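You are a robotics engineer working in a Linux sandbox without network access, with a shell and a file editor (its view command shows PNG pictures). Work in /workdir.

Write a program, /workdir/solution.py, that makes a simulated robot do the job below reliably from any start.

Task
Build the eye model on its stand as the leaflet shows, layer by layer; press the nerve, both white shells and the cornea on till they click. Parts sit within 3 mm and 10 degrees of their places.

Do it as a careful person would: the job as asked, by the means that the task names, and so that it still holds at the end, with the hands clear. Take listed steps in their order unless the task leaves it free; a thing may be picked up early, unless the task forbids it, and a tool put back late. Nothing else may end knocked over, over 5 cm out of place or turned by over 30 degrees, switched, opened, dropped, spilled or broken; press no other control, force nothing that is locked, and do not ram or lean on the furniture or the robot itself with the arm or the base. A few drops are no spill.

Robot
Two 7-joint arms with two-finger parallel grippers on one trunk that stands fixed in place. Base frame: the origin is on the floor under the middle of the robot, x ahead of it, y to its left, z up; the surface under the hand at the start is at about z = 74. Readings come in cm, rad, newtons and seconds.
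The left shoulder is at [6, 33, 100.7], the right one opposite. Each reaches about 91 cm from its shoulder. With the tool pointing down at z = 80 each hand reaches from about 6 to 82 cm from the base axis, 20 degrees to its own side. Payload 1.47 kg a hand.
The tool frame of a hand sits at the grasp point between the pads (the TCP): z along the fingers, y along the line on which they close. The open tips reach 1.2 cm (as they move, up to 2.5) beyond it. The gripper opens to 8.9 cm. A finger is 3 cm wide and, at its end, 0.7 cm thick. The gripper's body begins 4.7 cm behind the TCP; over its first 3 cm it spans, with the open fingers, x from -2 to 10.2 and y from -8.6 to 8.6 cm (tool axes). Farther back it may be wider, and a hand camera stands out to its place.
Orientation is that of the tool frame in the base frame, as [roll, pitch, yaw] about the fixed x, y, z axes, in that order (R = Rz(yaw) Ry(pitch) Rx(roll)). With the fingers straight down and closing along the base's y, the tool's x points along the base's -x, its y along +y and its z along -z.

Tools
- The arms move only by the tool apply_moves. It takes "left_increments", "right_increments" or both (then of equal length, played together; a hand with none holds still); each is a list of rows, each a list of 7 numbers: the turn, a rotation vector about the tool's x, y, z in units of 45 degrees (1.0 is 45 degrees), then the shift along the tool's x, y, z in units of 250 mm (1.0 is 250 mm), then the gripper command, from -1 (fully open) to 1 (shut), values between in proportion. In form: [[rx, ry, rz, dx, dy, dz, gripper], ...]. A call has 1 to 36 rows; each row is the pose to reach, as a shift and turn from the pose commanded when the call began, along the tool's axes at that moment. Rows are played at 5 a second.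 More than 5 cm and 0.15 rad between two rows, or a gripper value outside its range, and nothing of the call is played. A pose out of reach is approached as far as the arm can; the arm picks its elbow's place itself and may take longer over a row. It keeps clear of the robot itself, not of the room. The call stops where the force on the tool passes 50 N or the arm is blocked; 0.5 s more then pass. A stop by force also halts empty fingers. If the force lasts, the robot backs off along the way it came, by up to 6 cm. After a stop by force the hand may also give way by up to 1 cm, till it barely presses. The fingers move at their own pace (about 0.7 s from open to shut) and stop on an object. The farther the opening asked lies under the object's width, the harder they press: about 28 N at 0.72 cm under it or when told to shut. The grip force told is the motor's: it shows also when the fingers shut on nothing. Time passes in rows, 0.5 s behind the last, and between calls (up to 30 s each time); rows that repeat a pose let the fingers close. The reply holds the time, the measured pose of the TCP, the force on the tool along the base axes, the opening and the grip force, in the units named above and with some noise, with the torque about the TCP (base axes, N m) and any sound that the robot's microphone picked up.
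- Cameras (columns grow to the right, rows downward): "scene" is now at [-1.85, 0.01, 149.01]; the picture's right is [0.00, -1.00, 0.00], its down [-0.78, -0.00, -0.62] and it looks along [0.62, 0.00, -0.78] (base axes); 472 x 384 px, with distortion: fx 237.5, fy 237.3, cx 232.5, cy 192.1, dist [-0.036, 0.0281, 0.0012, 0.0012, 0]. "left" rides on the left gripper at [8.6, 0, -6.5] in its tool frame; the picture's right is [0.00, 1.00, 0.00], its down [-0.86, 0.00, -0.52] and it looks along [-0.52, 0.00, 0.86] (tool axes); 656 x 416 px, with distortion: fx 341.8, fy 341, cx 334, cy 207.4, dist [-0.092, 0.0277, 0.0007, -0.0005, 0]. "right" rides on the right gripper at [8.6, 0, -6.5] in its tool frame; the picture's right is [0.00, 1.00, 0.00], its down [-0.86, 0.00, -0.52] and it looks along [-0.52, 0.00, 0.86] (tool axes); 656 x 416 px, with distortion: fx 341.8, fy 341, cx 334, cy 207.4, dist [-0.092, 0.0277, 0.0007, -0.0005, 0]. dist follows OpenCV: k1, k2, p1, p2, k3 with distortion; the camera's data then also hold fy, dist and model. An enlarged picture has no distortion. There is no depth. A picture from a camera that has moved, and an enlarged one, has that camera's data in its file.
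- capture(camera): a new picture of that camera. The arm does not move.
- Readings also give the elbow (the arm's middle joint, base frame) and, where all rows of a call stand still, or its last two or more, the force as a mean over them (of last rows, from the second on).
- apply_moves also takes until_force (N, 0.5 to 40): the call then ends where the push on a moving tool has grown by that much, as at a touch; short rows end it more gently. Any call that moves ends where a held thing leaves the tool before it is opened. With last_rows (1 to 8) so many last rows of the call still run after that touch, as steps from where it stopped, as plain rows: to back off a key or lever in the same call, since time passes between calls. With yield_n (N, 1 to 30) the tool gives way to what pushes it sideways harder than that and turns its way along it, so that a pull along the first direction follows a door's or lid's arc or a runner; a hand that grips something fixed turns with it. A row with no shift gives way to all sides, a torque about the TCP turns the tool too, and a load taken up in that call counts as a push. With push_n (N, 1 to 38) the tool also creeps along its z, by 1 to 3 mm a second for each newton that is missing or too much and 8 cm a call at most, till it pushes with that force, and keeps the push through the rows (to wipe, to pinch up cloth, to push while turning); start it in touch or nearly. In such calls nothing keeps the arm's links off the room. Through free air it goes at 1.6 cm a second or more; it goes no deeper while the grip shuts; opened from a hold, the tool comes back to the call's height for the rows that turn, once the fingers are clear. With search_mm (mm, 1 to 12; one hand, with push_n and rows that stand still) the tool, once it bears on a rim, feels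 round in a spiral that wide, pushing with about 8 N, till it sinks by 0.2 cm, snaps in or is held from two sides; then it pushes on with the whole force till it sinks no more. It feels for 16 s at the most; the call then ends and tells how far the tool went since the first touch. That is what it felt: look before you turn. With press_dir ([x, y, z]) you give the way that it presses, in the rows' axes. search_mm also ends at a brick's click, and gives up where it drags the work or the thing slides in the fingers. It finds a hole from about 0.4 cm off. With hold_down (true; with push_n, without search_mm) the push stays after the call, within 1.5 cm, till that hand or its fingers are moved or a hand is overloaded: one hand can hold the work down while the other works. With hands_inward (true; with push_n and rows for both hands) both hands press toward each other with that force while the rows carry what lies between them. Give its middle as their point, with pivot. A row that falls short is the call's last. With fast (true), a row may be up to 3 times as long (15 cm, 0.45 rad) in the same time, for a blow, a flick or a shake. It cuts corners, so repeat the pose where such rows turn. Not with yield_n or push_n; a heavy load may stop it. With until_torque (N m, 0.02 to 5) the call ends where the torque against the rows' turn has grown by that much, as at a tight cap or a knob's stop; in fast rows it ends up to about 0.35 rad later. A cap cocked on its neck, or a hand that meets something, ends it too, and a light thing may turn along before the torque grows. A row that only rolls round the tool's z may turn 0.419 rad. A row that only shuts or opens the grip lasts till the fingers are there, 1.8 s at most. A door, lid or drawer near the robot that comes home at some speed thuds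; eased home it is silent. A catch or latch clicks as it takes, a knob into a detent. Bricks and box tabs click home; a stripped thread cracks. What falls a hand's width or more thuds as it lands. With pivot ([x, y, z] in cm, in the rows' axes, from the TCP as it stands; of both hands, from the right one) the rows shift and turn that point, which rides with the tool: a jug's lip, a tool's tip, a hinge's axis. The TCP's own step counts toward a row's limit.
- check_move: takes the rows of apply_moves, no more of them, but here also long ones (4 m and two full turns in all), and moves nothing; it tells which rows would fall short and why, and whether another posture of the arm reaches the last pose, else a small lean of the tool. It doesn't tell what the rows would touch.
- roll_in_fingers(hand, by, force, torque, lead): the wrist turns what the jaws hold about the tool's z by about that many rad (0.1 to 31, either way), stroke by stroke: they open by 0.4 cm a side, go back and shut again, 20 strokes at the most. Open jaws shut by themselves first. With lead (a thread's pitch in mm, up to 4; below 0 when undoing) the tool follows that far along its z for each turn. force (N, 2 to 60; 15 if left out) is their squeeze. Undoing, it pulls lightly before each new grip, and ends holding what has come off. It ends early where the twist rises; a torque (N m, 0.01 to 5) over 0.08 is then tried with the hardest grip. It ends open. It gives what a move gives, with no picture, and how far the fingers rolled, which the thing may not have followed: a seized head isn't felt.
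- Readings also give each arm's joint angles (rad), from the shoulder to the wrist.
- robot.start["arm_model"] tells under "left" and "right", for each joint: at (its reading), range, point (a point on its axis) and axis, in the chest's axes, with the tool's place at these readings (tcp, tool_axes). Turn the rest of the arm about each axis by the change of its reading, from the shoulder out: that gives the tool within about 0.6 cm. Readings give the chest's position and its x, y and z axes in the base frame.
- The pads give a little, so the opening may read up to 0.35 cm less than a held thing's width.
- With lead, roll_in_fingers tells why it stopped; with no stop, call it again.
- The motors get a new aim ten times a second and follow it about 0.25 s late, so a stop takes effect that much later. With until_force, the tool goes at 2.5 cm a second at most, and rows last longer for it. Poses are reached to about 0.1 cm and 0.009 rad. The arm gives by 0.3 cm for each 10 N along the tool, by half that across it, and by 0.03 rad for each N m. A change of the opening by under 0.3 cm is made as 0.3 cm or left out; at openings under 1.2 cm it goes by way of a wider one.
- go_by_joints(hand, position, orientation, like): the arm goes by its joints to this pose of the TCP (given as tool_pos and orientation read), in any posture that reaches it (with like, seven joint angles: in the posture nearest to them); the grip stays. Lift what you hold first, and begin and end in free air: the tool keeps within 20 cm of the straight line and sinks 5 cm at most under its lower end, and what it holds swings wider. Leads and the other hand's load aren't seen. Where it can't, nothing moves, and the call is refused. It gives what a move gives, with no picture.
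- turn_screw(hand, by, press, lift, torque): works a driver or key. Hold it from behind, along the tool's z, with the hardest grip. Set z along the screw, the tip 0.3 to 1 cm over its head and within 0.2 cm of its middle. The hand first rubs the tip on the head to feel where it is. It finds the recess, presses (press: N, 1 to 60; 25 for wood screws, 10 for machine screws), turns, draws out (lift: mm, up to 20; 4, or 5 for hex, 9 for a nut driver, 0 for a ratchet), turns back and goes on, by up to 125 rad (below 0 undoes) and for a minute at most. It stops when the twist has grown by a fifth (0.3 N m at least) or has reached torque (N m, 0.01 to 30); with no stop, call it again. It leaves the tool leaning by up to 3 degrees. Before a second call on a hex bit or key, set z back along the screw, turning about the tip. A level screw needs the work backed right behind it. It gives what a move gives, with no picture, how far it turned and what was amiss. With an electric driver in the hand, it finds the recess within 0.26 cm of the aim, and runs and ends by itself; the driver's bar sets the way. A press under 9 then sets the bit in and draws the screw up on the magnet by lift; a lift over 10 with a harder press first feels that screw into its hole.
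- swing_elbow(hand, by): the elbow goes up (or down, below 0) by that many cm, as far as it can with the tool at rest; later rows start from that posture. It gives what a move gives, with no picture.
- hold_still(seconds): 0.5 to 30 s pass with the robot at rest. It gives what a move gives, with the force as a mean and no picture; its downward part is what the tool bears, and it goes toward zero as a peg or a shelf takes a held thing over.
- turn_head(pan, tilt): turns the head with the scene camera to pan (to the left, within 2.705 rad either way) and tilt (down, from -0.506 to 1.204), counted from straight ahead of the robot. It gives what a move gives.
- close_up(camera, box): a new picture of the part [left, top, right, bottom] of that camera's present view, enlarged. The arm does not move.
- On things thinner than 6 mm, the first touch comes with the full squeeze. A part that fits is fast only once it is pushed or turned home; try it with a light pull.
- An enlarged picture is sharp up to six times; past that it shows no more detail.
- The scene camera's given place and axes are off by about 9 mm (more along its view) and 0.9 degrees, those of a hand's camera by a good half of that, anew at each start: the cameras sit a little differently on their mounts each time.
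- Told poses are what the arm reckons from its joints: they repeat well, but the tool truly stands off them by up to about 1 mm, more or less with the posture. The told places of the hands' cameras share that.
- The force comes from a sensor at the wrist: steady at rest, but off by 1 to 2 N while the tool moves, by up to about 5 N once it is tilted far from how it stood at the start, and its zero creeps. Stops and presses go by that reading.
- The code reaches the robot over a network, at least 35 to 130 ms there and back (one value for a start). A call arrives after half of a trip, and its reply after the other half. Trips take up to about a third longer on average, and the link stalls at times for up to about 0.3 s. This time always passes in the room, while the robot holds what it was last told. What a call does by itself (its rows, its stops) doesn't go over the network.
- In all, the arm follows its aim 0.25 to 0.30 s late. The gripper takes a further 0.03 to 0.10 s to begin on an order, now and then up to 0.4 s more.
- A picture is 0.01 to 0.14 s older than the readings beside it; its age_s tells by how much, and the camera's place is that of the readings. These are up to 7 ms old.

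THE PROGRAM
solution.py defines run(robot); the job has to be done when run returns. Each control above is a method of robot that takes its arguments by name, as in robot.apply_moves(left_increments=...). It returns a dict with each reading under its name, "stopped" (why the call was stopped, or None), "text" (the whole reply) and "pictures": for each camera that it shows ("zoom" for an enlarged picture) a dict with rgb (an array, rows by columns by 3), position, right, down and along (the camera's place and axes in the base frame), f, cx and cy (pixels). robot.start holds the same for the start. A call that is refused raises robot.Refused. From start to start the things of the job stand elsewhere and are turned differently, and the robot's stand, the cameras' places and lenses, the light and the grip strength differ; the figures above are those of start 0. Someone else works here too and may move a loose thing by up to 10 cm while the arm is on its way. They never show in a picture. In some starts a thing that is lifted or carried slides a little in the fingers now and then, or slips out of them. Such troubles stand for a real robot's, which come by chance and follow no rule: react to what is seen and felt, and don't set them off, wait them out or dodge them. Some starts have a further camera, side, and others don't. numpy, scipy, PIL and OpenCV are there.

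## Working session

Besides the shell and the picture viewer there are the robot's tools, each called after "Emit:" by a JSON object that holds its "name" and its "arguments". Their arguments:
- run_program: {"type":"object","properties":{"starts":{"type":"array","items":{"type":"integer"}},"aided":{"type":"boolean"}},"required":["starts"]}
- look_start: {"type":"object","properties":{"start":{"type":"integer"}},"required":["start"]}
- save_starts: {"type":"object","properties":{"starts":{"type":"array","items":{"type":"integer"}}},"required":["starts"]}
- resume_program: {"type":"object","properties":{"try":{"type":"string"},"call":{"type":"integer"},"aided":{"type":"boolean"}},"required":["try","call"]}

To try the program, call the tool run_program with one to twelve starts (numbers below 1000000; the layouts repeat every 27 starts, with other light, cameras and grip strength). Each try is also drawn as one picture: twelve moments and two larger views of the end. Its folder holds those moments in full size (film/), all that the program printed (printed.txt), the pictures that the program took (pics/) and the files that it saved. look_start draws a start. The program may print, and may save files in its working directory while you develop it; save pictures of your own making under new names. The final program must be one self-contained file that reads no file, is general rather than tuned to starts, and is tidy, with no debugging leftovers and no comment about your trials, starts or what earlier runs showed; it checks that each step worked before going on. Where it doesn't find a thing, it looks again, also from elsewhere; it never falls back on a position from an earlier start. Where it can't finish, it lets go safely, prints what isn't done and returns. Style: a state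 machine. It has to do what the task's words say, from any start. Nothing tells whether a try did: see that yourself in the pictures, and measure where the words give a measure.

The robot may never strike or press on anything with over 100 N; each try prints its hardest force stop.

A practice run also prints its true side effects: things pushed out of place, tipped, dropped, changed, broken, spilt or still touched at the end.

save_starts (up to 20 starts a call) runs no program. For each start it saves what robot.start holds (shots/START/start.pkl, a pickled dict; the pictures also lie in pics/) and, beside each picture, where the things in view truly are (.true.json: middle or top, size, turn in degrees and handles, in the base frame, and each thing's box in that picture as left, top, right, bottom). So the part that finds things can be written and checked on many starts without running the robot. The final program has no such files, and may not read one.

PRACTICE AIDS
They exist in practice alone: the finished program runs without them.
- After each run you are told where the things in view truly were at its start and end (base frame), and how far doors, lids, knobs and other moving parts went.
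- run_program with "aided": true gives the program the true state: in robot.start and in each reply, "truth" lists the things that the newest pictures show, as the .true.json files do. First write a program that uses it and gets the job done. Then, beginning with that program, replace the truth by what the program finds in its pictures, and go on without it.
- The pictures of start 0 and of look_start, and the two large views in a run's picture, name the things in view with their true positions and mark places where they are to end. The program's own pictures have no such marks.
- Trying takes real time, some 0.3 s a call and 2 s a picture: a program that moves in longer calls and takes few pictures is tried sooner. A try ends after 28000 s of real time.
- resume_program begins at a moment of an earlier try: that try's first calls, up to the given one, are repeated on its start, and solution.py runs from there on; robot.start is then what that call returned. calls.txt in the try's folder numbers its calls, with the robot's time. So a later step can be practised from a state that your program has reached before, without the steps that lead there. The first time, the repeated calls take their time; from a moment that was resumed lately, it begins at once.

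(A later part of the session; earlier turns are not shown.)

Emit:
{"name": "run_program", "arguments": {"starts": [2012,2013,2014,2015,2016,2017,2018,2019,2020,2021,2022,2023]}}

```text
start 2012: the program ran to its end; ended at 612 s after 500 calls; force stops 0; side effects: none; picture: runs/042_start2012/film.png
truly, at the start (base frame, cm): model stand middle [58.1, 1.0, 75.2], turned 112.0 degrees; choroid cup middle [59.1, 15.1, 75.8], turned 87.0 degrees; retina cup middle [75.9, -9.8, 76.2], turned -72.0 degrees; vitreous body middle [66.7, -14.6, 76.3], turned -102.0 degrees; model lens middle [60.5, -12.2, 76.0], turned -90.0 degrees; ciliary ring middle [59.8, 23.2, 75.3], turned 161.0 degrees; iris disc middle [68.3, 17.0, 75.8], turned -83.0 degrees; optic nerve middle [68.5, 28.2, 75.6], turned -71.0 degrees; back sclera shell middle [76.5, 29.7, 76.5], turned -20.0 degrees; front sclera shell middle [76.6, -25.2, 75.8], turned 169.0 degrees; cornea middle [58.3, -20.7, 75.5], turned 110.0 degrees; right model board middle [66.7, -16.7, 74.8], turned -90.0 degrees; left model board middle [68.8, 21.6, 74.9], turned -83.0 degrees
truly, at the end (base frame, cm): model stand middle [58.1, 1.0, 75.2], turned 112.0 degrees; choroid cup middle [58.2, 1.0, 81.8], turned 57.0 degrees; retina cup middle [58.2, 1.0, 82.1], turned -66.0 degrees; vitreous body middle [58.1, 1.1, 82.4], turned -38.0 degrees; model lens middle [58.1, 1.0, 84.0], turned -69.0 degrees; ciliary ring middle [58.1, 1.1, 84.2], turned 142.0 degrees; iris disc middle [58.2, 1.1, 84.7], turned -100.0 degrees; optic nerve middle [58.1, 1.0, 77.7], turned -143.0 degrees; back sclera shell middle [58.1, 1.0, 81.1], turned -41.0 degrees; front sclera shell middle [58.1, 1.0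, 84.1], turned 169.0 degrees; cornea middle [58.1, 1.0, 85.8], turned 130.0 degrees; orange t-shirt middle [65.2, 48.7, 76.8], its own corners (two of the hem, then the upper outer ends) [[58.9, 50.5, 74.2], [61.7, 41.8, 74.2], [64.8, 39.1, 74.1], [60.8, 57.0, 74.1]], the middle of its top edge [75.1, 46.6, 74.2], 20% lying open
The eye model is built.

start 2013: the program ran to its end; ended at 532 s after 496 calls; force stops 0; side effects: none; picture: runs/042_start2013/film.png
truly, at the start (base frame, cm): model stand middle [63.9, 3.5, 75.2], turned -94.0 degrees; choroid cup middle [75.7, 17.0, 76.2], turned -94.0 degrees; retina cup middle [74.8, -14.3, 76.2], turned 145.0 degrees; vitreous body middle [65.1, -21.2, 76.2], turned 64.0 degrees; model lens middle [59.4, -12.4, 76.0], turned -92.0 degrees; ciliary ring middle [57.2, 21.3, 75.3], turned -153.0 degrees; iris disc middle [65.4, 15.8, 75.8], turned -88.0 degrees; optic nerve middle [64.3, 19.7, 75.6], turned 149.0 degrees; back sclera shell middle [69.2, 27.1, 76.5], turned -56.0 degrees; front sclera shell middle [74.7, -25.2, 75.8], turned -84.0 degrees; cornea middle [66.6, -9.0, 75.5], turned -35.0 degrees; right model board middle [65.5, -17.1, 74.8], turned -92.0 degrees; left model board middle [66.2, 20.4, 74.9], turned -88.0 degrees
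truly, at the end (base frame, cm): model stand middle [63.9, 3.5, 75.2], turned -94.0 degrees; choroid cup middle [63.8, 3.5, 81.8], turned -89.0 degrees; retina cup middle [63.8, 3.5, 82.1], turned 163.0 degrees; vitreous body middle [63.8, 3.5, 82.4], turned 84.0 degrees; model lens middle [63.8, 3.5, 84.0], turned -71.0 degrees; ciliary ring middle [63.7, 3.5, 84.2], turned -163.0 degrees; iris disc middle [63.8, 3.5, 84.7], turned -95.0 degrees; optic nerve middle [63.9, 3.5, 77.7], turned -127.0 degrees; back sclera shell middle [63.9, 3.5, 81.1], turned -80.0 degrees; front sclera shell middle [63.9, 3.5, 84.1], turned -54.0 degrees; cornea middle [63.9, 3.5, 85.8], turned -26.0 degrees; orange t-shirt middle [65.2, 48.7, 76.8], its own corners (two of the hem, then the upper outer ends) [[58.9, 50.5, 74.2], [61.7, 41.8, 74.2], [64.8, 39.1, 74.1], [60.8, 57.0, 74.1]], the middle of its top edge [75.1, 46.6, 74.2], 20% lying open
The eye model is built.

start 2014: the program ran to its end; ended at 566 s after 503 calls; force stops 0; side effects: none; picture: runs/042_start2014/film.png
truly, at the start (base frame, cm): model stand middle [63.3, 7.0, 75.2], turned 95.0 degrees; choroid cup middle [72.3, 22.7, 75.8], turned 144.0 degrees; retina cup middle [67.6, -4.4, 76.2], turned -97.0 degrees; vitreous body middle [60.6, -1.9, 75.6], turned 63.0 degrees; model lens middle [55.5, -6.7, 76.0], turned -94.0 degrees; ciliary ring middle [57.7, 35.4, 75.1], turned 70.0 degrees; iris disc middle [60.7, 21.8, 75.8], turned -90.0 degrees; optic nerve middle [55.6, 25.8, 75.6], turned 16.0 degrees; back sclera shell middle [69.4, 36.8, 75.8], turned 46.0 degrees; front sclera shell middle [69.8, -13.9, 76.1], turned 1.0 degrees; cornea middle [52.6, -17.9, 75.5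], turned -130.0 degrees; left model board middle [61.7, 26.3, 74.9], turned -90.0 degrees; right model board middle [61.4, -11.6, 74.8], turned -94.0 degrees
truly, at the end (base frame, cm): model stand middle [63.3, 7.0, 75.2], turned 95.0 degrees; choroid cup middle [63.4, 7.0, 81.8], turned 169.0 degrees; retina cup middle [63.4, 7.0, 82.1], turned -90.0 degrees; vitreous body middle [63.3, 7.0, 82.4], turned 96.0 degrees; model lens middle [63.4, 7.0, 84.0], turned -78.0 degrees; ciliary ring middle [63.4, 7.1, 84.2], turned 2.0 degrees; iris disc middle [63.4, 7.1, 84.7], turned -99.0 degrees; optic nerve middle [63.3, 7.0, 77.7], turned 60.0 degrees; back sclera shell middle [63.3, 7.0, 81.1], turned -3.0 degrees; front sclera shell middle [63.3, 7.0, 84.1], turned 21.0 degrees; cornea middle [63.3, 7.0, 85.8], turned -110.0 degrees; orange t-shirt middle [60.2, 53.7, 76.8], its own corners (two of the hem, then the upper outer ends) [[53.9, 55.5, 74.2], [56.7, 46.8, 74.2], [59.8, 44.1, 74.1], [55.8, 61.9, 74.1]], the middle of its top edge [70.1, 51.6, 74.2], 20% lying open; left model board middle [61.7, 26.3, 74.9], turned -90.0 degrees
The eye model is built.

start 2015: the program ran to its end; ended at 571 s after 475 calls; force stops 0; side effects: none; picture: runs/042_start2015/film.png
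truly, at the start (base frame, cm): model stand middle [56.5, 3.7, 75.2], turned -76.0 degrees; choroid cup middle [70.7, 11.9, 75.8], turned 140.0 degrees; retina cup middle [67.6, -9.8, 76.3], turned 136.0 degrees; vitreous body middle [61.2, -12.2, 76.2], turned -90.0 degrees; model lens middle [55.5, -12.2, 76.0], turned -90.0 degrees; ciliary ring middle [57.2, 25.5, 75.3], turned -90.0 degrees; iris disc middle [60.7, 16.8, 75.8], turned -90.0 degrees; optic nerve middle [49.6, 15.4, 74.8], turned 176.0 degrees; back sclera shell middle [64.7, 26.8, 76.5], turned -67.0 degrees; front sclera shell middle [64.7, -20.8, 76.1], turned -172.0 degrees; cornea middle [57.7, -19.2, 75.6], turned -37.0 degrees; right model board middle [61.7, -16.7, 74.8], turned -90.0 degrees; left model board middle [61.7, 21.3, 74.9], turned -90.0 degrees; orange t-shirt middle [60.2, 48.7, 76.8], its own corners (two of the hem, then the upper outer ends) [[53.9, 50.5, 74.2], [56.7, 41.8, 74.2], [59.8, 39.1, 74.1], [55.8, 56.9, 74.1]], the middle of its top edge [70.1, 46.6, 74.2], 20% lying open
truly, at the end (base frame, cm): model stand middle [56.5, 3.7, 75.2], turned -76.0 degrees; choroid cup middle [56.4, 3.7, 81.8], turned 28.0 degrees; retina cup middle [56.5, 3.7, 82.1], turned 142.0 degrees; vitreous body middle [56.5, 3.7, 82.4], turned -70.0 degrees; model lens middle [56.5, 3.8, 84.0], turned -87.0 degrees; ciliary ring middle [56.5, 3.7, 84.2], turned -110.0 degrees; iris disc middle [56.5, 3.8, 84.7], turned -109.0 degrees; optic nerve middle [56.5, 3.7, 77.7], turned -5.0 degrees; back sclera shell middle [56.5, 3.7, 81.1], turned -101.0 degrees; front sclera shell middle [56.5, 3.7, 84.1], turned -152.0 degrees; cornea middle [56.5, 3.7, 85.8], turned -23.0 degrees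; orange t-shirt middle [60.2, 48.7, 76.8], its own corners (two of the hem, then the upper outer ends) [[53.9, 50.5, 74.2], [56.7, 41.8, 74.2], [59.8, 39.1, 74.1], [55.8, 56.9, 74.1]], the middle of its top edge [70.1, 46.6, 74.2], 20% lying open; left model board middle [61.7, 21.3, 74.9], turned -90.0 degrees; right model board middle [61.7, -16.7, 74.8], turned -90.0 degrees
The eye model is built.

start 2016: the program ran to its end; ended at 555 s after 473 calls; force stops 0; side effects: none; picture: runs/042_start2016/film.png
truly, at the start (base frame, cm): model stand middle [51.0, -7.2, 75.2], turned 2.0 degrees; choroid cup middle [60.7, 5.5, 76.2], turned -97.0 degrees; retina cup middle [65.0, -20.8, 76.3], turned 46.0 degrees; vitreous body middle [62.2, -28.9, 76.2], turned 90.0 degrees; model lens middle [50.6, -21.4, 76.0], turned -90.0 degrees; ciliary ring middle [53.6, 12.0, 75.3], turned 111.0 degrees; iris disc middle [54.8, 6.3, 75.8], turned -97.0 degrees; optic nerve middle [49.8, 1.4, 75.1], turned -138.0 degrees; back sclera shell middle [64.4, 17.1, 76.5], turned 84.0 degrees; front sclera shell middle [52.5, -34.6, 76.1], turned 107.0 degrees; cornea middle [49.6, -27.5, 75.5], turned -57.0 degrees; left model board middle [56.4, 10.7, 74.9], turned -97.0 degrees; right model board middle [56.8, -25.9, 74.8], turned -90.0 degrees; orange t-shirt middle [55.2, 38.7, 76.8], its own corners (two of the hem, then the upper outer ends) [[48.9, 40.5, 74.2], [51.8, 31.8, 74.2], [54.8, 29.1, 74.1], [50.8, 46.9, 74.1]], the middle of its top edge [65.2, 36.6, 74.2], 20% lying open
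truly, at the end (base frame, cm): model stand middle [51.0, -7.1, 75.2], turned 2.0 degrees; choroid cup middle [51.1, -7.1, 81.8], turned -112.0 degrees; retina cup middle [51.0, -7.1, 82.1], turned 57.0 degrees; vitreous body middle [51.0, -7.1, 82.4], turned 115.0 degrees; model lens middle [51.1, -7.1, 84.0], turned -78.0 degrees; ciliary ring middle [51.1, -7.2, 84.2], turned 37.0 degrees; iris disc middle [51.1, -7.1, 84.7], turned -110.0 degrees; optic nerve middle [51.0, -7.1, 77.7], turned 109.0 degrees; back sclera shell middle [51.0, -7.1, 81.1], turned 55.0 degrees; front sclera shell middle [51.0, -7.1, 84.1], turned 175.0 degrees; cornea middle [51.0, -7.1, 85.8], turned -37.0 degrees; orange t-shirt middle [55.2, 38.7, 76.8], its own corners (two of the hem, then the upper outer ends) [[48.9, 40.5, 74.2], [51.8, 31.8, 74.2], [54.8, 29.1, 74.1], [50.8, 46.9, 74.1]], the middle of its top edge [65.2, 36.6, 74.2], 20% lying open; right model board middle [56.8, -25.9, 74.8], turned -90.0 degrees
The eye model is built.

start 2017: the program ran to its end; ended at 617 s after 545 calls; force stops 0; side effects: none; picture: runs/042_start2017/film.png
truly, at the start (base frame, cm): model stand middle [60.0, 12.2, 75.2], turned -111.0 degrees; choroid cup middle [76.1, 23.5, 76.2], turned -6.0 degrees; retina cup middle [75.8, -9.1, 76.2], turned -94.0 degrees; vitreous body middle [68.2, -4.9, 76.2], turned -93.0 degrees; model lens middle [62.6, -4.6, 76.0], turned -93.0 degrees; ciliary ring middle [59.7, 34.6, 75.3], turned 62.0 degrees; iris disc middle [66.2, 26.9, 75.8], turned -91.0 degrees; optic nerve middle [59.7, 29.5, 75.6], turned -127.0 degrees; back sclera shell middle [69.0, 37.8, 76.5], turned 90.0 degrees; front sclera shell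 middle [66.6, -14.7, 76.2], turned 178.0 degrees; cornea middle [59.1, -12.0, 75.5], turned -148.0 degrees; right model board middle [68.5, -9.4, 74.8], turned -93.0 degrees; left model board middle [67.3, 31.4, 74.9], turned -91.0 degrees
truly, at the end (base frame, cm): model stand middle [60.0, 12.2, 75.2], turned -111.0 degrees; choroid cup middle [60.0, 12.2, 81.8], turned -14.0 degrees; retina cup middle [60.0, 12.2, 82.1], turned -80.0 degrees; vitreous body middle [60.0, 12.2, 82.4], turned -77.0 degrees; model lens middle [60.0, 12.3, 84.0], turned -78.0 degrees; ciliary ring middle [60.1, 12.2, 84.2], turned 37.0 degrees; iris disc middle [60.1, 12.2, 84.7], turned -118.0 degrees; optic nerve middle [60.0, 12.2, 77.7], turned -174.0 degrees; back sclera shell middle [60.0, 12.2, 81.1], turned 65.0 degrees; front sclera shell middle [60.0, 12.2, 84.1], turned -167.0 degrees; cornea middle [60.0, 12.2, 85.8], turned -133.0 degrees; orange t-shirt middle [65.2, 58.7, 76.8], its own corners (two of the hem, then the upper outer ends) [[58.9, 60.5, 74.2], [61.8, 51.8, 74.2], [64.8, 49.1, 74.1], [60.8, 66.9, 74.1]], the middle of its top edge [75.2, 56.6, 74.2], 20% lying open; left model board middle [67.3, 31.4, 74.9], turned -91.0 degrees
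The eye model is built.

start 2018: the program ran to its end; ended at 1008 s after 839 calls; force stops 0; side effects: none; picture: runs/042_start2018/film.png
truly, at the start (base frame, cm): model stand middle [52.7, -2.6, 75.2], turned 114.0 degrees; choroid cup middle [61.7, 11.8, 76.2], turned -90.0 degrees; retina cup middle [64.5, -19.0, 76.2], turned -97.0 degrees; vitreous body middle [58.5, -18.2, 76.2], turned -97.0 degrees; model lens middle [52.9, -17.5, 76.0], turned -97.0 degrees; ciliary ring middle [49.7, 24.7, 75.3], turned -46.0 degrees; iris disc middle [55.7, 11.8, 75.8], turned -90.0 degrees; optic nerve middle [42.3, 20.8, 74.8], turned -62.0 degrees; back sclera shell middle [65.9, 19.4, 76.5], turned -162.0 degrees; front sclera shell middle [62.4, -27.5, 76.1], turned -97.0 degrees; cornea middle [55.3, -23.1, 75.5], turned -80.0 degrees; left model board middle [56.7, 16.3, 74.9], turned -90.0 degrees; right model board middle [58.4, -22.7, 74.8], turned -97.0 degrees; orange t-shirt middle [55.2, 43.7, 76.8], its own corners (two of the hem, then the upper outer ends) [[48.9, 45.5, 74.2], [51.7, 36.8, 74.2], [54.8, 34.1, 74.1], [50.8, 51.9, 74.1]], the middle of its top edge [65.1, 41.6, 74.2], 20% lying open
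truly, at the end (base frame, cm): model stand middle [52.8, -2.6, 75.2], turned 114.0 degrees; model lens middle [52.8, -2.7, 84.0], turned -77.0 degrees; ciliary ring middle [52.8, -2.8, 84.2], turned -112.0 degrees; iris disc middle [52.8, -2.8, 84.7], turned -99.0 degrees; back sclera shell middle [52.8, -2.6, 81.1], turned 178.0 degrees; front sclera shell middle [52.8, -2.6, 84.1], turned -63.0 degrees; cornea middle [52.8, -2.6, 85.8], turned -151.0 degrees; orange t-shirt middle [55.2, 43.7, 76.8], its own corners (two of the hem, then the upper outer ends) [[48.9, 45.5, 74.2], [51.7, 36.8, 74.2], [54.8, 34.1, 74.1], [50.8, 51.9, 74.1]], the middle of its top edge [65.1, 41.6, 74.2], 20% lying open; right model board middle [58.4, -22.7, 74.8], turned -97.0 degrees; left model board middle [56.7, 16.3, 74.9], turned -90.0 degrees
The eye model is built.

start 2019: the program ran to its end; ended at 537 s after 473 calls; force stops 0; side effects: none; picture: runs/042_start2019/film.png
truly, at the start (base frame, cm): model stand middle [49.9, 2.4, 75.2], turned 96.0 degrees; choroid cup middle [46.2, 21.5, 75.8], turned -118.0 degrees; retina cup middle [65.4, -13.7, 76.2], turned 19.0 degrees; vitreous body middle [59.0, -14.1, 76.2], turned 175.0 degrees; model lens middle [50.5, -12.2, 76.0], turned -90.0 degrees; ciliary ring middle [46.9, 13.8, 75.1], turned 168.0 degrees; iris disc middle [55.4, 16.7, 75.8], turned -94.0 degrees; optic nerve middle [48.7, 27.3, 75.6], turned 5.0 degrees; back sclera shell middle [61.3, 27.5, 76.5], turned 44.0 degrees; front sclera shell middle [66.6, -25.6, 75.8], turned 10.0 degrees; cornea middle [52.9, -7.5, 75.2], turned 119.0 degrees; left model board middle [56.7, 21.1, 74.9], turned -94.0 degrees; orange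 t-shirt middle [55.2, 48.7, 76.8], its own corners (two of the hem, then the upper outer ends) [[48.9, 50.5, 74.2], [51.7, 41.8, 74.2], [54.8, 39.1, 74.1], [50.8, 56.9, 74.1]], the middle of its top edge [65.1, 46.6, 74.2], 20% lying open; right model board middle [56.7, -16.7, 74.8], turned -90.0 degrees; eye model leaflet middle [81.7, 13.9, 87.3], turned -98.0 degrees
truly, at the end (base frame, cm): model stand middle [49.9, 2.4, 75.2], turned 96.0 degrees; choroid cup middle [49.9, 2.4, 81.8], turned -136.0 degrees; retina cup middle [49.9, 2.4, 82.1], turned 39.0 degrees; vitreous body middle [49.9, 2.3, 82.4], turned -165.0 degrees; model lens middle [49.9, 2.4, 84.0], turned -86.0 degrees; ciliary ring middle [49.9, 2.4, 84.2], turned 156.0 degrees; iris disc middle [49.9, 2.4, 84.7], turned -114.0 degrees; optic nerve middle [49.9, 2.4, 77.7], turned -150.0 degrees; back sclera shell middle [49.9, 2.4, 81.1], turned 9.0 degrees; front sclera shell middle [49.9, 2.4, 84.1], turned 44.0 degrees; cornea middle [49.9, 2.4, 85.8], turned 11.0 degrees; orange t-shirt middle [55.2, 48.7, 76.8], its own corners (two of the hem, then the upper outer ends) [[48.9, 50.5, 74.2], [51.7, 41.8, 74.2], [54.8, 39.1, 74.1], [50.8, 56.9, 74.1]], the middle of its top edge [65.1, 46.6, 74.2], 20% lying open; left model board middle [56.7, 21.1, 74.9], turned -94.0 degrees; right model board middle [56.7, -16.7, 74.8], turned -90.0 degrees
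The eye model is built.

start 2020: the program ran to its end; ended at 569 s after 496 calls; force stops 0; side effects: none; picture: runs/042_start2020/film.png
truly, at the start (base frame, cm): model stand middle [59.0, -10.0, 75.2], turned -13.0 degrees; choroid cup middle [70.1, 4.8, 76.2], turned -99.0 degrees; retina cup middle [73.4, -23.0, 76.2], turned -92.0 degrees; vitreous body middle [66.8, -20.6, 76.3], turned -174.0 degrees; model lens middle [61.8, -22.5, 76.0], turned -92.0 degrees; ciliary ring middle [60.1, 18.7, 75.3], turned -15.0 degrees; iris disc middle [64.1, 5.8, 75.8], turned -99.0 degrees; optic nerve middle [68.7, 12.6, 75.6], turned 179.0 degrees; back sclera shell middle [72.0, 19.7, 75.8], turned 62.0 degrees; front sclera shell middle [69.1, -35.4, 76.1], turned 154.0 degrees; cornea middle [64.7, -27.1, 75.5], turned 144.0 degrees; right model board middle [67.8, -27.2, 74.8], turned -92.0 degrees; left model board middle [65.8, 10.1, 74.9], turned -99.0 degrees; orange t-shirt middle [65.2, 38.7, 76.8], its own corners (two of the hem, then the upper outer ends) [[58.9, 40.5, 74.2], [61.8, 31.8, 74.2], [64.8, 29.1, 74.1], [60.8, 47.0, 74.1]], the middle of its top edge [75.2, 36.6, 74.2], 20% lying open
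truly, at the end (base frame, cm): model stand middle [59.0, -10.0, 75.2], turned -13.0 degrees; choroid cup middle [59.0, -10.0, 81.8], turned -105.0 degrees; retina cup middle [59.0, -10.0, 82.1], turned -82.0 degrees; vitreous body middle [59.0, -10.0, 82.4], turned 174.0 degrees; model lens middle [59.1, -10.0, 84.0], turned -82.0 degrees; ciliary ring middle [59.1, -10.1, 84.2], turned -95.0 degrees; iris disc middle [59.1, -10.0, 84.7], turned -111.0 degrees; optic nerve middle [59.0, -10.0, 77.7], turned -167.0 degrees; back sclera shell middle [59.0, -10.0, 81.1], turned -23.0 degrees; front sclera shell middle [59.0, -10.0, 84.1], turned 180.0 degrees; cornea middle [59.0, -10.0, 85.8], turned 168.0 degrees; orange t-shirt middle [65.2, 38.7, 76.8], its own corners (two of the hem, then the upper outer ends) [[58.9, 40.5, 74.2], [61.8, 31.8, 74.2], [64.8, 29.1, 74.1], [60.8, 47.0, 74.1]], the middle of its top edge [75.2, 36.6, 74.2], 20% lying open; right model board middle [67.8, -27.2, 74.8], turned -92.0 degrees
The eye model is built.

start 2021: the program ran to its end; ended at 589 s after 521 calls; force stops 0; side effects: none; picture: runs/042_start2021/film.png
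truly, at the start (base frame, cm): model stand middle [50.6, 8.3, 75.2], turned -154.0 degrees; choroid cup middle [63.5, 22.3, 76.2], turned 173.0 degrees; retina cup middle [65.4, -6.4, 76.2], turned -155.0 degrees; vitreous body middle [56.7, -8.0, 76.2], turned -88.0 degrees; model lens middle [51.0, -8.2, 76.0], turned -88.0 degrees; ciliary ring middle [51.2, 35.0, 75.4], turned 91.0 degrees; iris disc middle [54.3, 23.6, 75.8], turned -101.0 degrees; optic nerve middle [55.8, 33.5, 75.6], turned -124.0 degrees; back sclera shell middle [64.1, 29.8, 76.5], turned 75.0 degrees; front sclera shell middle [65.1, -20.7, 75.9], turned 80.0 degrees; cornea middle [47.5, -17.4, 75.3], turned 106.0 degrees; left model board middle [56.1, 27.8, 74.9], turned -101.0 degrees; right model board middle [57.4, -12.5, 74.8], turned -88.0 degrees; orange t-shirt middle [55.2, 53.7, 76.8], its own corners (two of the hem, then the upper outer ends) [[48.9, 55.5, 74.2], [51.8, 46.8, 74.2], [54.8, 44.1, 74.1], [50.8, 61.9, 74.1]], the middle of its top edge [65.2, 51.6, 74.2], 20% lying open
truly, at the end (base frame, cm): model stand middle [50.6, 8.3, 75.2], turned -154.0 degrees; model lens middle [50.7, 8.4, 84.0], turned -73.0 degrees; ciliary ring middle [50.7, 8.3, 84.2], turned 14.0 degrees; iris disc middle [50.7, 8.3, 84.7], turned -112.0 degrees; optic nerve middle [50.6, 8.3, 77.7], turned -102.0 degrees; back sclera shell middle [50.6, 8.3, 81.1], turned 50.0 degrees; front sclera shell middle [50.6, 8.3, 84.1], turned 147.0 degrees; cornea middle [50.6, 8.3, 85.8], turned 129.0 degrees; orange t-shirt middle [55.2, 53.7, 76.8], its own corners (two of the hem, then the upper outer ends) [[48.9, 55.5, 74.2], [51.8, 46.8, 74.2], [54.8, 44.1, 74.1], [50.8, 61.9, 74.1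]], the middle of its top edge [65.2, 51.6, 74.2], 20% lying open; left model board middle [56.1, 27.8, 74.9], turned -101.0 degrees
The eye model is built.

start 2022: the program ran to its end; ended at 737 s after 615 calls; force stops 0; side effects: none; picture: runs/042_start2022/film.png
truly, at the start (base frame, cm): model stand middle [61.5, 3.2, 75.2], turned 84.0 degrees; choroid cup middle [77.1, 12.9, 75.8], turned 141.0 degrees; retina cup middle [67.4, -11.3, 76.4], turned -178.0 degrees; vitreous body middle [56.1, -23.0, 75.7], turned 75.0 degrees; model lens middle [60.5, -12.2, 76.0], turned -90.0 degrees; ciliary ring middle [62.2, 24.0, 75.3], turned -91.0 degrees; iris disc middle [65.7, 15.3, 75.8], turned -91.0 degrees; optic nerve middle [66.1, 19.5, 75.6], turned 41.0 degrees; back sclera shell middle [72.7, 30.1, 75.8], turned 57.0 degrees; front sclera shell middle [70.3, -24.7, 76.1], turned -97.0 degrees; cornea middle [63.2, -16.9, 75.5], turned 178.0 degrees; right model board middle [66.7, -16.7, 74.8], turned -90.0 degrees; orange t-shirt middle [65.2, 48.7, 76.8], its own corners (two of the hem, then the upper outer ends) [[58.9, 50.5, 74.2], [61.7, 41.8, 74.2], [64.8, 39.1, 74.1], [60.8, 57.0, 74.1]], the middle of its top edge [75.1, 46.6, 74.2], 20% lying open
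truly, at the end (base frame, cm): model stand middle [61.5, 3.2, 75.2], turned 84.0 degrees; choroid cup middle [61.4, 3.2, 81.8], turned 73.0 degrees; retina cup middle [61.4, 3.2, 82.1], turned -129.0 degrees; vitreous body middle [61.4, 3.2, 82.4], turned 50.0 degrees; model lens middle [61.5, 3.1, 84.0], turned -69.0 degrees; ciliary ring middle [61.5, 3.1, 84.2], turned -101.0 degrees; iris disc middle [61.5, 3.1, 84.7], turned -99.0 degrees; optic nerve middle [61.5, 3.2, 77.7], turned -148.0 degrees; back sclera shell middle [61.5, 3.2, 81.1], turned -12.0 degrees; front sclera shell middle [61.5, 3.2, 84.1], turned -62.0 degrees; cornea middle [61.5, 3.2, 85.8], turned -162.0 degrees; orange t-shirt middle [65.2, 48.7, 76.8], its own corners (two of the hem, then the upper outer ends) [[58.9, 50.5, 74.2], [61.7, 41.8, 74.2], [64.8, 39.1, 74.1], [60.8, 57.0, 74.1]], the middle of its top edge [75.1, 46.6, 74.2], 20% lying open
The eye model is built.

start 2023: the program ran to its end; ended at 625 s after 521 calls; force stops 0; side effects: none; picture: runs/042_start2023/film.png
truly, at the start (base frame, cm): model stand middle [63.5, 3.8, 75.2], turned -115.0 degrees; choroid cup middle [73.6, 18.2, 76.4], turned -107.0 degrees; retina cup middle [77.3, -18.2, 75.7], turned -103.0 degrees; vitreous body middle [65.8, -6.9, 75.6], turned 69.0 degrees; model lens middle [60.5, -12.2, 76.0], turned -90.0 degrees; ciliary ring middle [61.4, 23.0, 75.3], turned -112.0 degrees; iris disc middle [65.5, 17.3, 75.8], turned -86.0 degrees; optic nerve middle [58.4, 14.7, 75.6], turned -174.0 degrees; back sclera shell middle [72.7, 28.9, 76.5], turned 169.0 degrees; front sclera shell middle [68.0, -25.8, 76.0], turned -47.0 degrees; cornea middle [58.9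, -23.9, 75.5], turned 118.0 degrees; right model board middle [66.7, -16.7, 74.8], turned -90.0 degrees; orange t-shirt middle [65.2, 48.7, 76.8], its own corners (two of the hem, then the upper outer ends) [[58.9, 50.5, 74.2], [61.7, 41.8, 74.2], [64.8, 39.1, 74.1], [60.8, 57.0, 74.1]], the middle of its top edge [75.1, 46.6, 74.2], 20% lying open
truly, at the end (base frame, cm): model stand middle [63.5, 3.8, 75.2], turned -115.0 degrees; choroid cup middle [63.6, 3.8, 81.8], turned -106.0 degrees; vitreous body middle [63.5, 3.8, 82.4], turned 95.0 degrees; model lens middle [63.6, 3.8, 84.0], turned -69.0 degrees; ciliary ring middle [63.7, 3.7, 84.2], turned 179.0 degrees; iris disc middle [63.7, 3.8, 84.7], turned -93.0 degrees; optic nerve middle [63.5, 3.8, 77.7], turned -132.0 degrees; back sclera shell middle [63.5, 3.8, 81.1], turned 145.0 degrees; front sclera shell middle [63.5, 3.8, 84.1], turned 33.0 degrees; cornea middle [63.5, 3.8, 85.8], turned 138.0 degrees; orange t-shirt middle [65.2, 48.7, 76.8], its own corners (two of the hem, then the upper outer ends) [[58.9, 50.5, 74.2], [61.7, 41.8, 74.2], [64.8, 39.1, 74.1], [60.8, 57.0, 74.1]], the middle of its top edge [75.1, 46.6, 74.2], 20% lying open; left model board middle [66.2, 21.8, 74.9], turned -86.0 degrees
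The eye model is built.
```

```bash
cd /workdir; cat sheet_verify.py; python sheet_verify.py /tmp/v.png $(cd runs; ls -d 042_start*); for d in runs/042_start*; do echo -n "$d captures: "; awk '$NF=="capture"{printf "%s ",$1}' $d/calls.txt; echo; done
```

```text
import sys, glob, os
from PIL import Image, ImageDraw
def pics_by_call(run):
    calls = [l.split() for l in open(f"runs/{run}/calls.txt")]
    takes = [int(c[0]) for c in calls if c[-1] in ("capture", "close_up")]
    fs = [f for f in sorted(glob.glob(f"runs/{run}/pics/*.png"), key=lambda f: int(os.path.basename(f).split('_')[0])) if not os.path.basename(f).startswith("000")]
    return dict(zip(takes, fs))
W, H = 108, 108
rows = []
for run in sys.argv[2:]:
    p = pics_by_call(run)
    # a verification is two pairs of enlarged pictures, four calls apart
    v = [c for c in p if all(c + d in p and "zoom" in p[c + d] for d in (0, 1, 4, 5)) and c + 2 not in p and c - 1 not in p]
    rows.append((run, [(c, p[c]) for c in v]))
n = max(len(r) for _, r in rows)
sheet = Image.new("RGB", (n * W, len(rows) * H))
for r, (run, ps) in enumerate(rows):
    for k, (c, f) in enumerate(ps):
        im = Image.open(f).convert("RGB"); w, h = im.size
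        im = im.crop(((w - h) // 2, 0, (w + h) // 2, h)).resize((W, H), Image.LANCZOS)
        d = ImageDraw.Draw(im); d.rectangle((0, 0, 55, 11), fill=0); d.text((1, 0), f"{run[9:]} {c}", fill=(255, 255, 0))
        sheet.paste(im, (k * W, r * H))
sheet.save(sys.argv[1]); print(sheet.size)
(1728, 1296)
runs/042_start2012 captures: 5 8 13 16 25 35 
runs/042_start2013 captures: 5 8 13 16 25 35 
runs/042_start2014 captures: 5 8 13 16 25 35 
runs/042_start2015 captures: 5 8 13 16 25 35 
runs/042_start2016 captures: 5 8 13 16 25 35 
runs/042_start2017 captures: 5 8 13 16 25 35 
runs/042_start2018 captures: 5 8 13 16 25 35 492 495 500 503 769 772 775 778 784 787 790 793 
runs/042_start2019 captures: 5 8 13 16 25 35 
runs/042_start2020 captures: 5 8 13 16 25 35 
runs/042_start2021 captures: 5 8 13 16 25 35 478 482 
runs/042_start2022 captures: 5 8 13 16 25 35 124 127 132 135 140 143 146 149 155 158 161 164 280 283 288 291 
runs/042_start2023 captures: 5 8 13 16 25 35 
```

View /tmp/v.png

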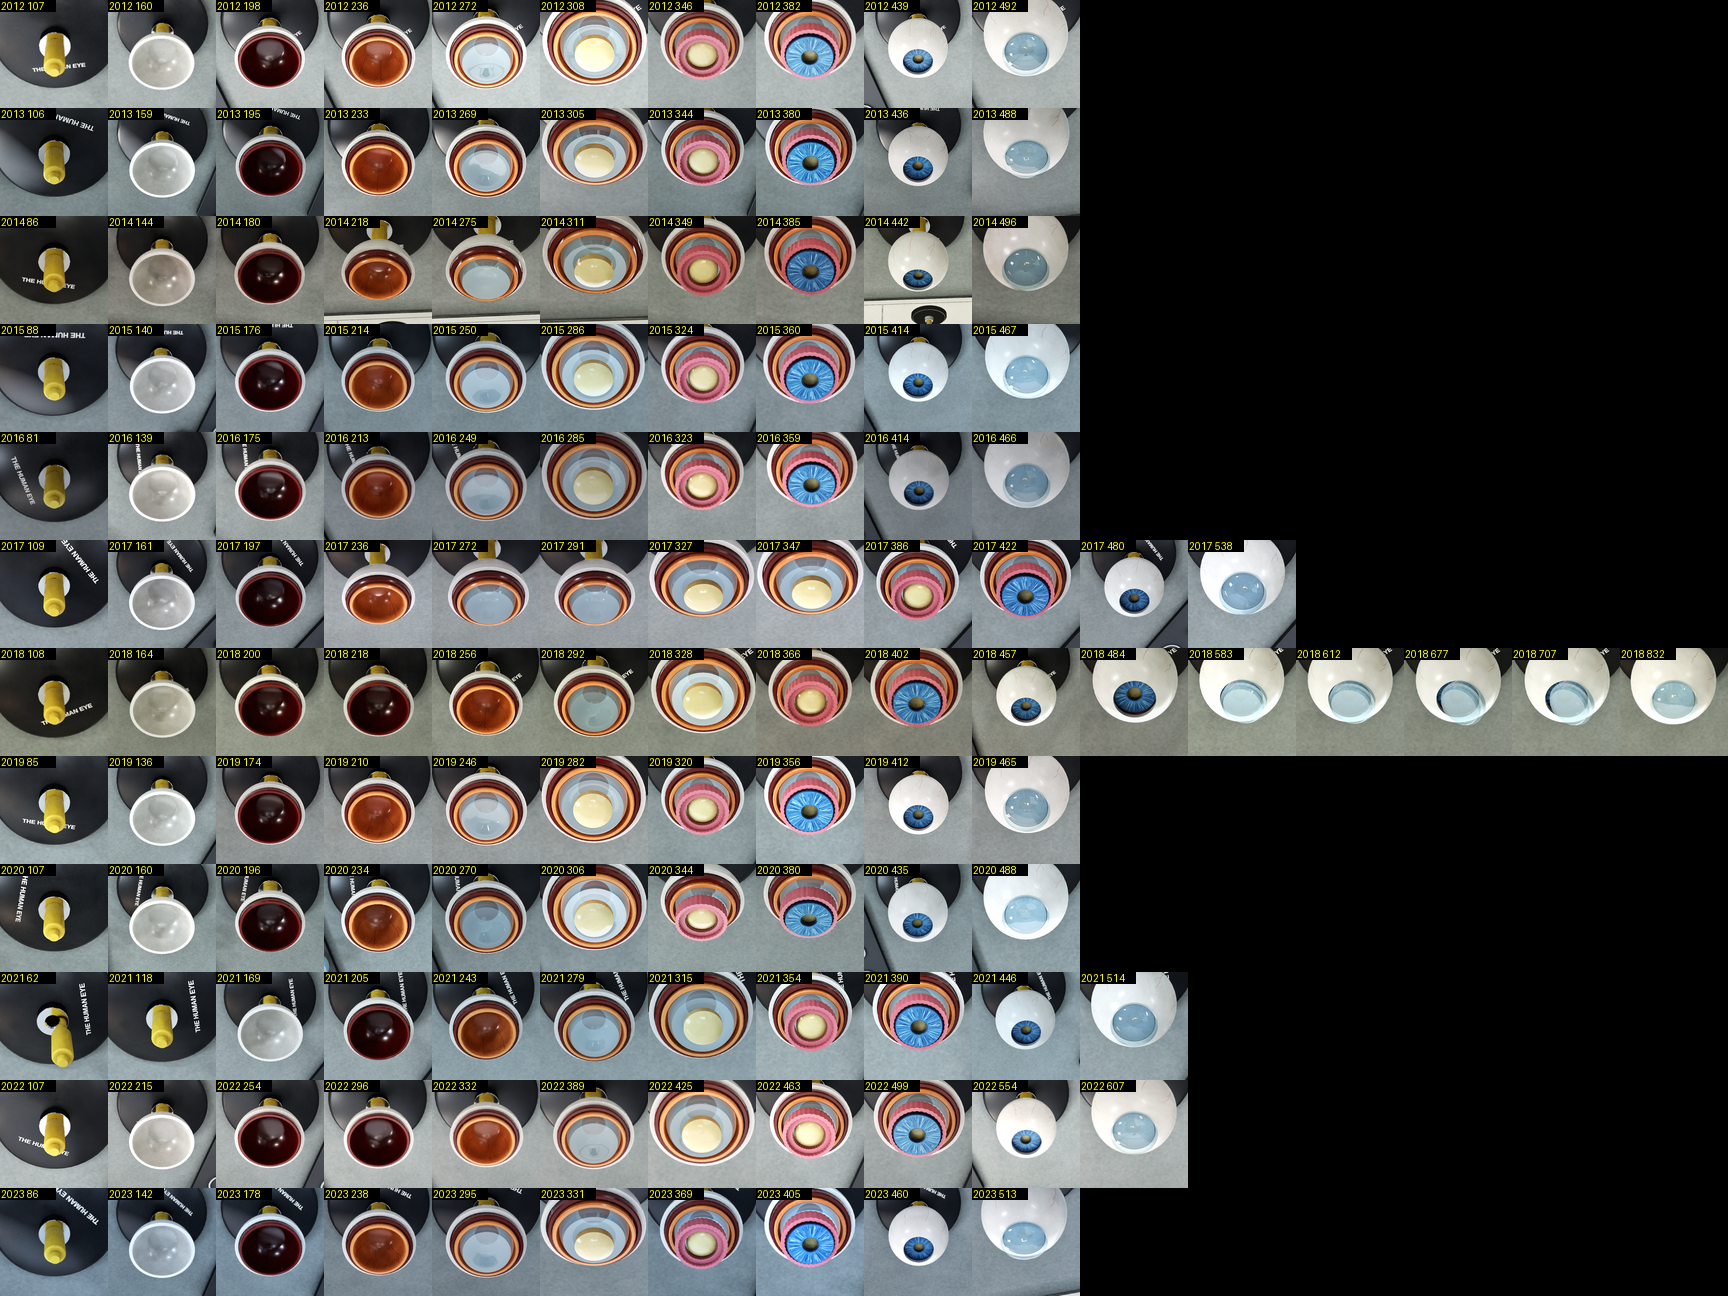

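```bash
cd /workdir && python sheet_span.py /tmp/s.png 042_start2018:462:839 042_start2021:38:70 042_start2021:448:495 042_start2022:110:175 042_start2022:250:300
```

```text
(1408, 1920)
```

View /tmp/s.png

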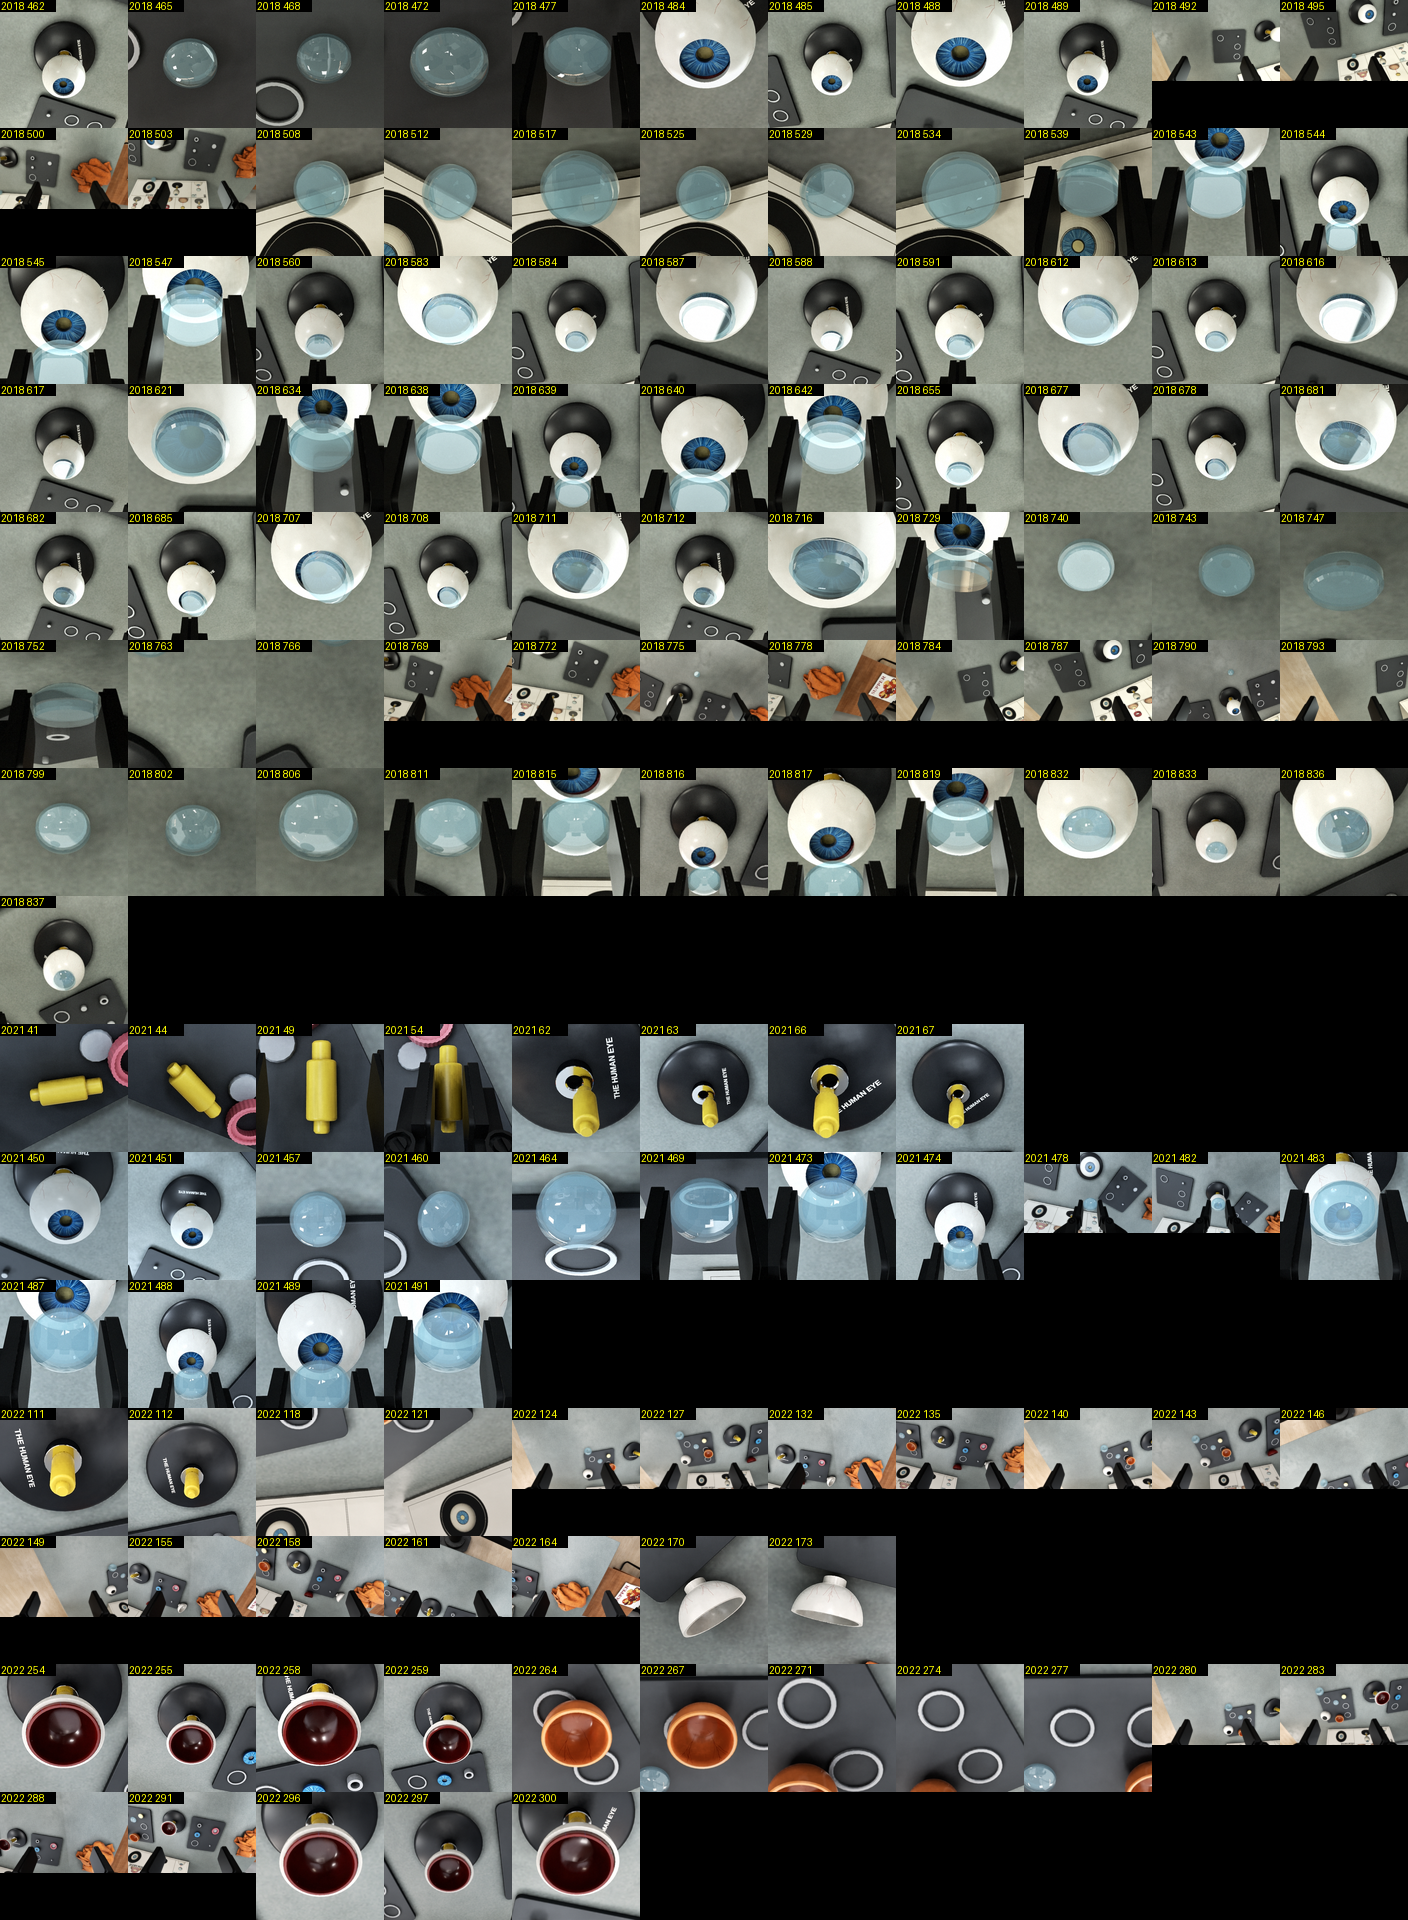

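```bash
cd /workdir; sed -n '/^def turned/,/^# ----/p' src/32_fit.py; grep -n "^def " src/32_fit.py src/34_survey.py; ls runs/042_start2018/pics | head -5; ls runs/042_start2018/pics | wc -l; cat runs/042_start2018/pics/$(ls runs/042_start2018/pics | grep zoom.json | head -1)
```

```text
def turned(body, axis, views, others=()):
    """A glass part with this axis instead, and with about the same outline."""
    return fit(Body(body.name, body.centre + GLASS[body.name] * (body.axis - axis), axis), views, others, slack=(0.4, 1))


def right_way_up(body, views, others):
    """Some parts have much the same outline either way up. But from close by only the upright
    vitreous body shows the rim of its flat top, and only the cornea's dome mirrors the lamps."""
    if body.name == "iris":
        return streaked_side_up(body, views, others)
    if body.name == "vitreous":
        ball = turned(body, -UP, views, others)
        return ball if ball.support > body.support + 0.08 else body
    if body.name == "cornea" and abs(body.axis[2]) > 0.9:
        dome_up = max(glint(body, view) for view in views) > 0.13
        return body if dome_up == (body.axis[2] > 0) else turned(body, -body.axis, views, others)
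    return body


def calibrate(camera, finger_views, body=None, body_views=(), reaches=FINE):
    """Finds the camera's mount from the fingers and from a body that stood still for several views."""
    fingers = finger_edges()
    prior = 1 / np.concatenate([[0.6] * 3, [0.015] * 3, [1.0] * 3, [0.005] * 3, [0.012] * 3 * len(body_views)]) ** 2
    for reach in reaches:
        normal, wish = np.diag(prior), np.zeros(len(prior))
        wish[:6] = prior[:6] * np.concatenate([CAMERA.at - camera.mount.at, rotvec(CAMERA.axes @ camera.mount.axes.T)])
        for k, view in enumerate([*body_views, *finger_views]):
            on_body = k < len(body_views)
            if on_body:
                points, tangents, _ = seen_edges(body, view, ())
            else:
                points, tangents = view.tool @ fingers[0], fingers[1] @ view.tool.axes.T
            if len(points) < 8:
                continue
            across, miss, clearness = view.find_edges(points, tangents, False, reach)
            slopes = np.zeros((len(points), len(prior)))
            slopes[:, :6] = -np.hstack([across @ view.tool.axes, np.cross(points - view.eye, across) @ view.tool.axes])
            if on_body:
                slopes[:, 6:12] = np.hstack([across, np.cross(points - body.centre, across)])
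                slopes[:, 12 + 3 * k:15 + 3 * k] = across
            weighted = slopes.T * clearness ** 2 / (1 + (miss / max(reach / 5, 0.015)) ** 2) / 0.03 ** 2
            normal += weighted @ slopes
            wish += weighted @ miss
        step = np.linalg.solve(normal, wish)
        camera.mount = Pose(camera.mount.at + step[:3], rotation(step[3:6]) @ camera.mount.axes)
        if body_views:
            body = Body(body.name, body.centre + step[6:9], body.axis)
    return body


def calibrate_roughly(camera, views):
    """Tries all small shifts of the camera for the one that puts the fingers on edges of the pictures."""
    points, tangents = finger_edges()
    across = unit(np.cross(tangents, points - CAMERA.at)) * 0.06
    camera.mount = CAMERA
    for cell in (0.12, 0.04):
        steps = np.arange(-12, 13) * cell if cell > 0.1 else np.arange(-3, 4) * cell
        shifts = grid(steps, steps, steps * 1.2).reshape(-1, 3) @ CAMERA.axes.T
        spots, score = points[::4] - shifts[:, None], 0
        for view in views:
            one, other = (view.sample(view.tool @ (spots + side * across[::4])) for side in (1, -1))
            score = score + np.tanh(2 * np.abs(np.log(one / other).mean(2))).sum(1)
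        camera.mount = camera.mount.shifted(shifts[score.argmax()])
    calibrate(camera, views, reaches=(0.2, 0.15, 0.12, 0.1))


src/32_fit.py:14:def finger_edges():
src/32_fit.py:23:def seen_edges(body, view, others):
src/32_fit.py:32:def share_seen(body, view, others=()):
src/32_fit.py:37:def fit(body, views, others=(), reaches=FINE, slack=(1.0, 30.0)):
src/32_fit.py:68:def share_in_view(body, view):
src/32_fit.py:72:def facing_grid(view, centre, half, cell):
src/32_fit.py:126:def directions_near(axis, degrees, step=9.0):
src/32_fit.py:134:def search(guess, views, leeway, degrees, others=()):
src/32_fit.py:172:def glint(body, view):
src/32_fit.py:179:def streaked_side_up(iris, views, others):
src/32_fit.py:192:def turned(body, axis, views, others=()):
src/32_fit.py:197:def right_way_up(body, views, others):
src/32_fit.py:211:def calibrate(camera, finger_views, body=None, body_views=(), reaches=FINE):
src/32_fit.py:242:def calibrate_roughly(camera, views):
src/34_survey.py:31:def map_points(z):
src/34_survey.py:35:def map_index(points):
src/34_survey.py:40:def disc(radius):
src/34_survey.py:44:def inside(area):
src/34_survey.py:49:def distances(point):
src/34_survey.py:53:def table_colour(views, table):
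src/34_survey.py:59:def hues(view, points):
src/34_survey.py:64:def from_above(view, z):
src/34_survey.py:82:def likeness(name, hue):
src/34_survey.py:87:def colour_map(name, views, z):
src/34_survey.py:95:def bare_map(views, z):
src/34_survey.py:99:def candidates(name, views, table, likely=1.0):
src/34_survey.py:115:def fit_board(pose, views):
src/34_survey.py:135:def find_boards(views, table, foot):
src/34_survey.py:154:def heights_of_the_rest(bare, from_kit):
000_left.json
000_left.png
000_right.json
000_right.png
000_scene.json
420
{"position": [40.7, -2.69, 94.55], "right": [0.0046, 1.0, 0.0035], "down": [0.8587, -0.0057, 0.5123], "along": [0.5124, 0.0006, -0.8587], "f": 647.1, "cx": 327.1, "cy": 201.1, "age_s": 0.049}
```

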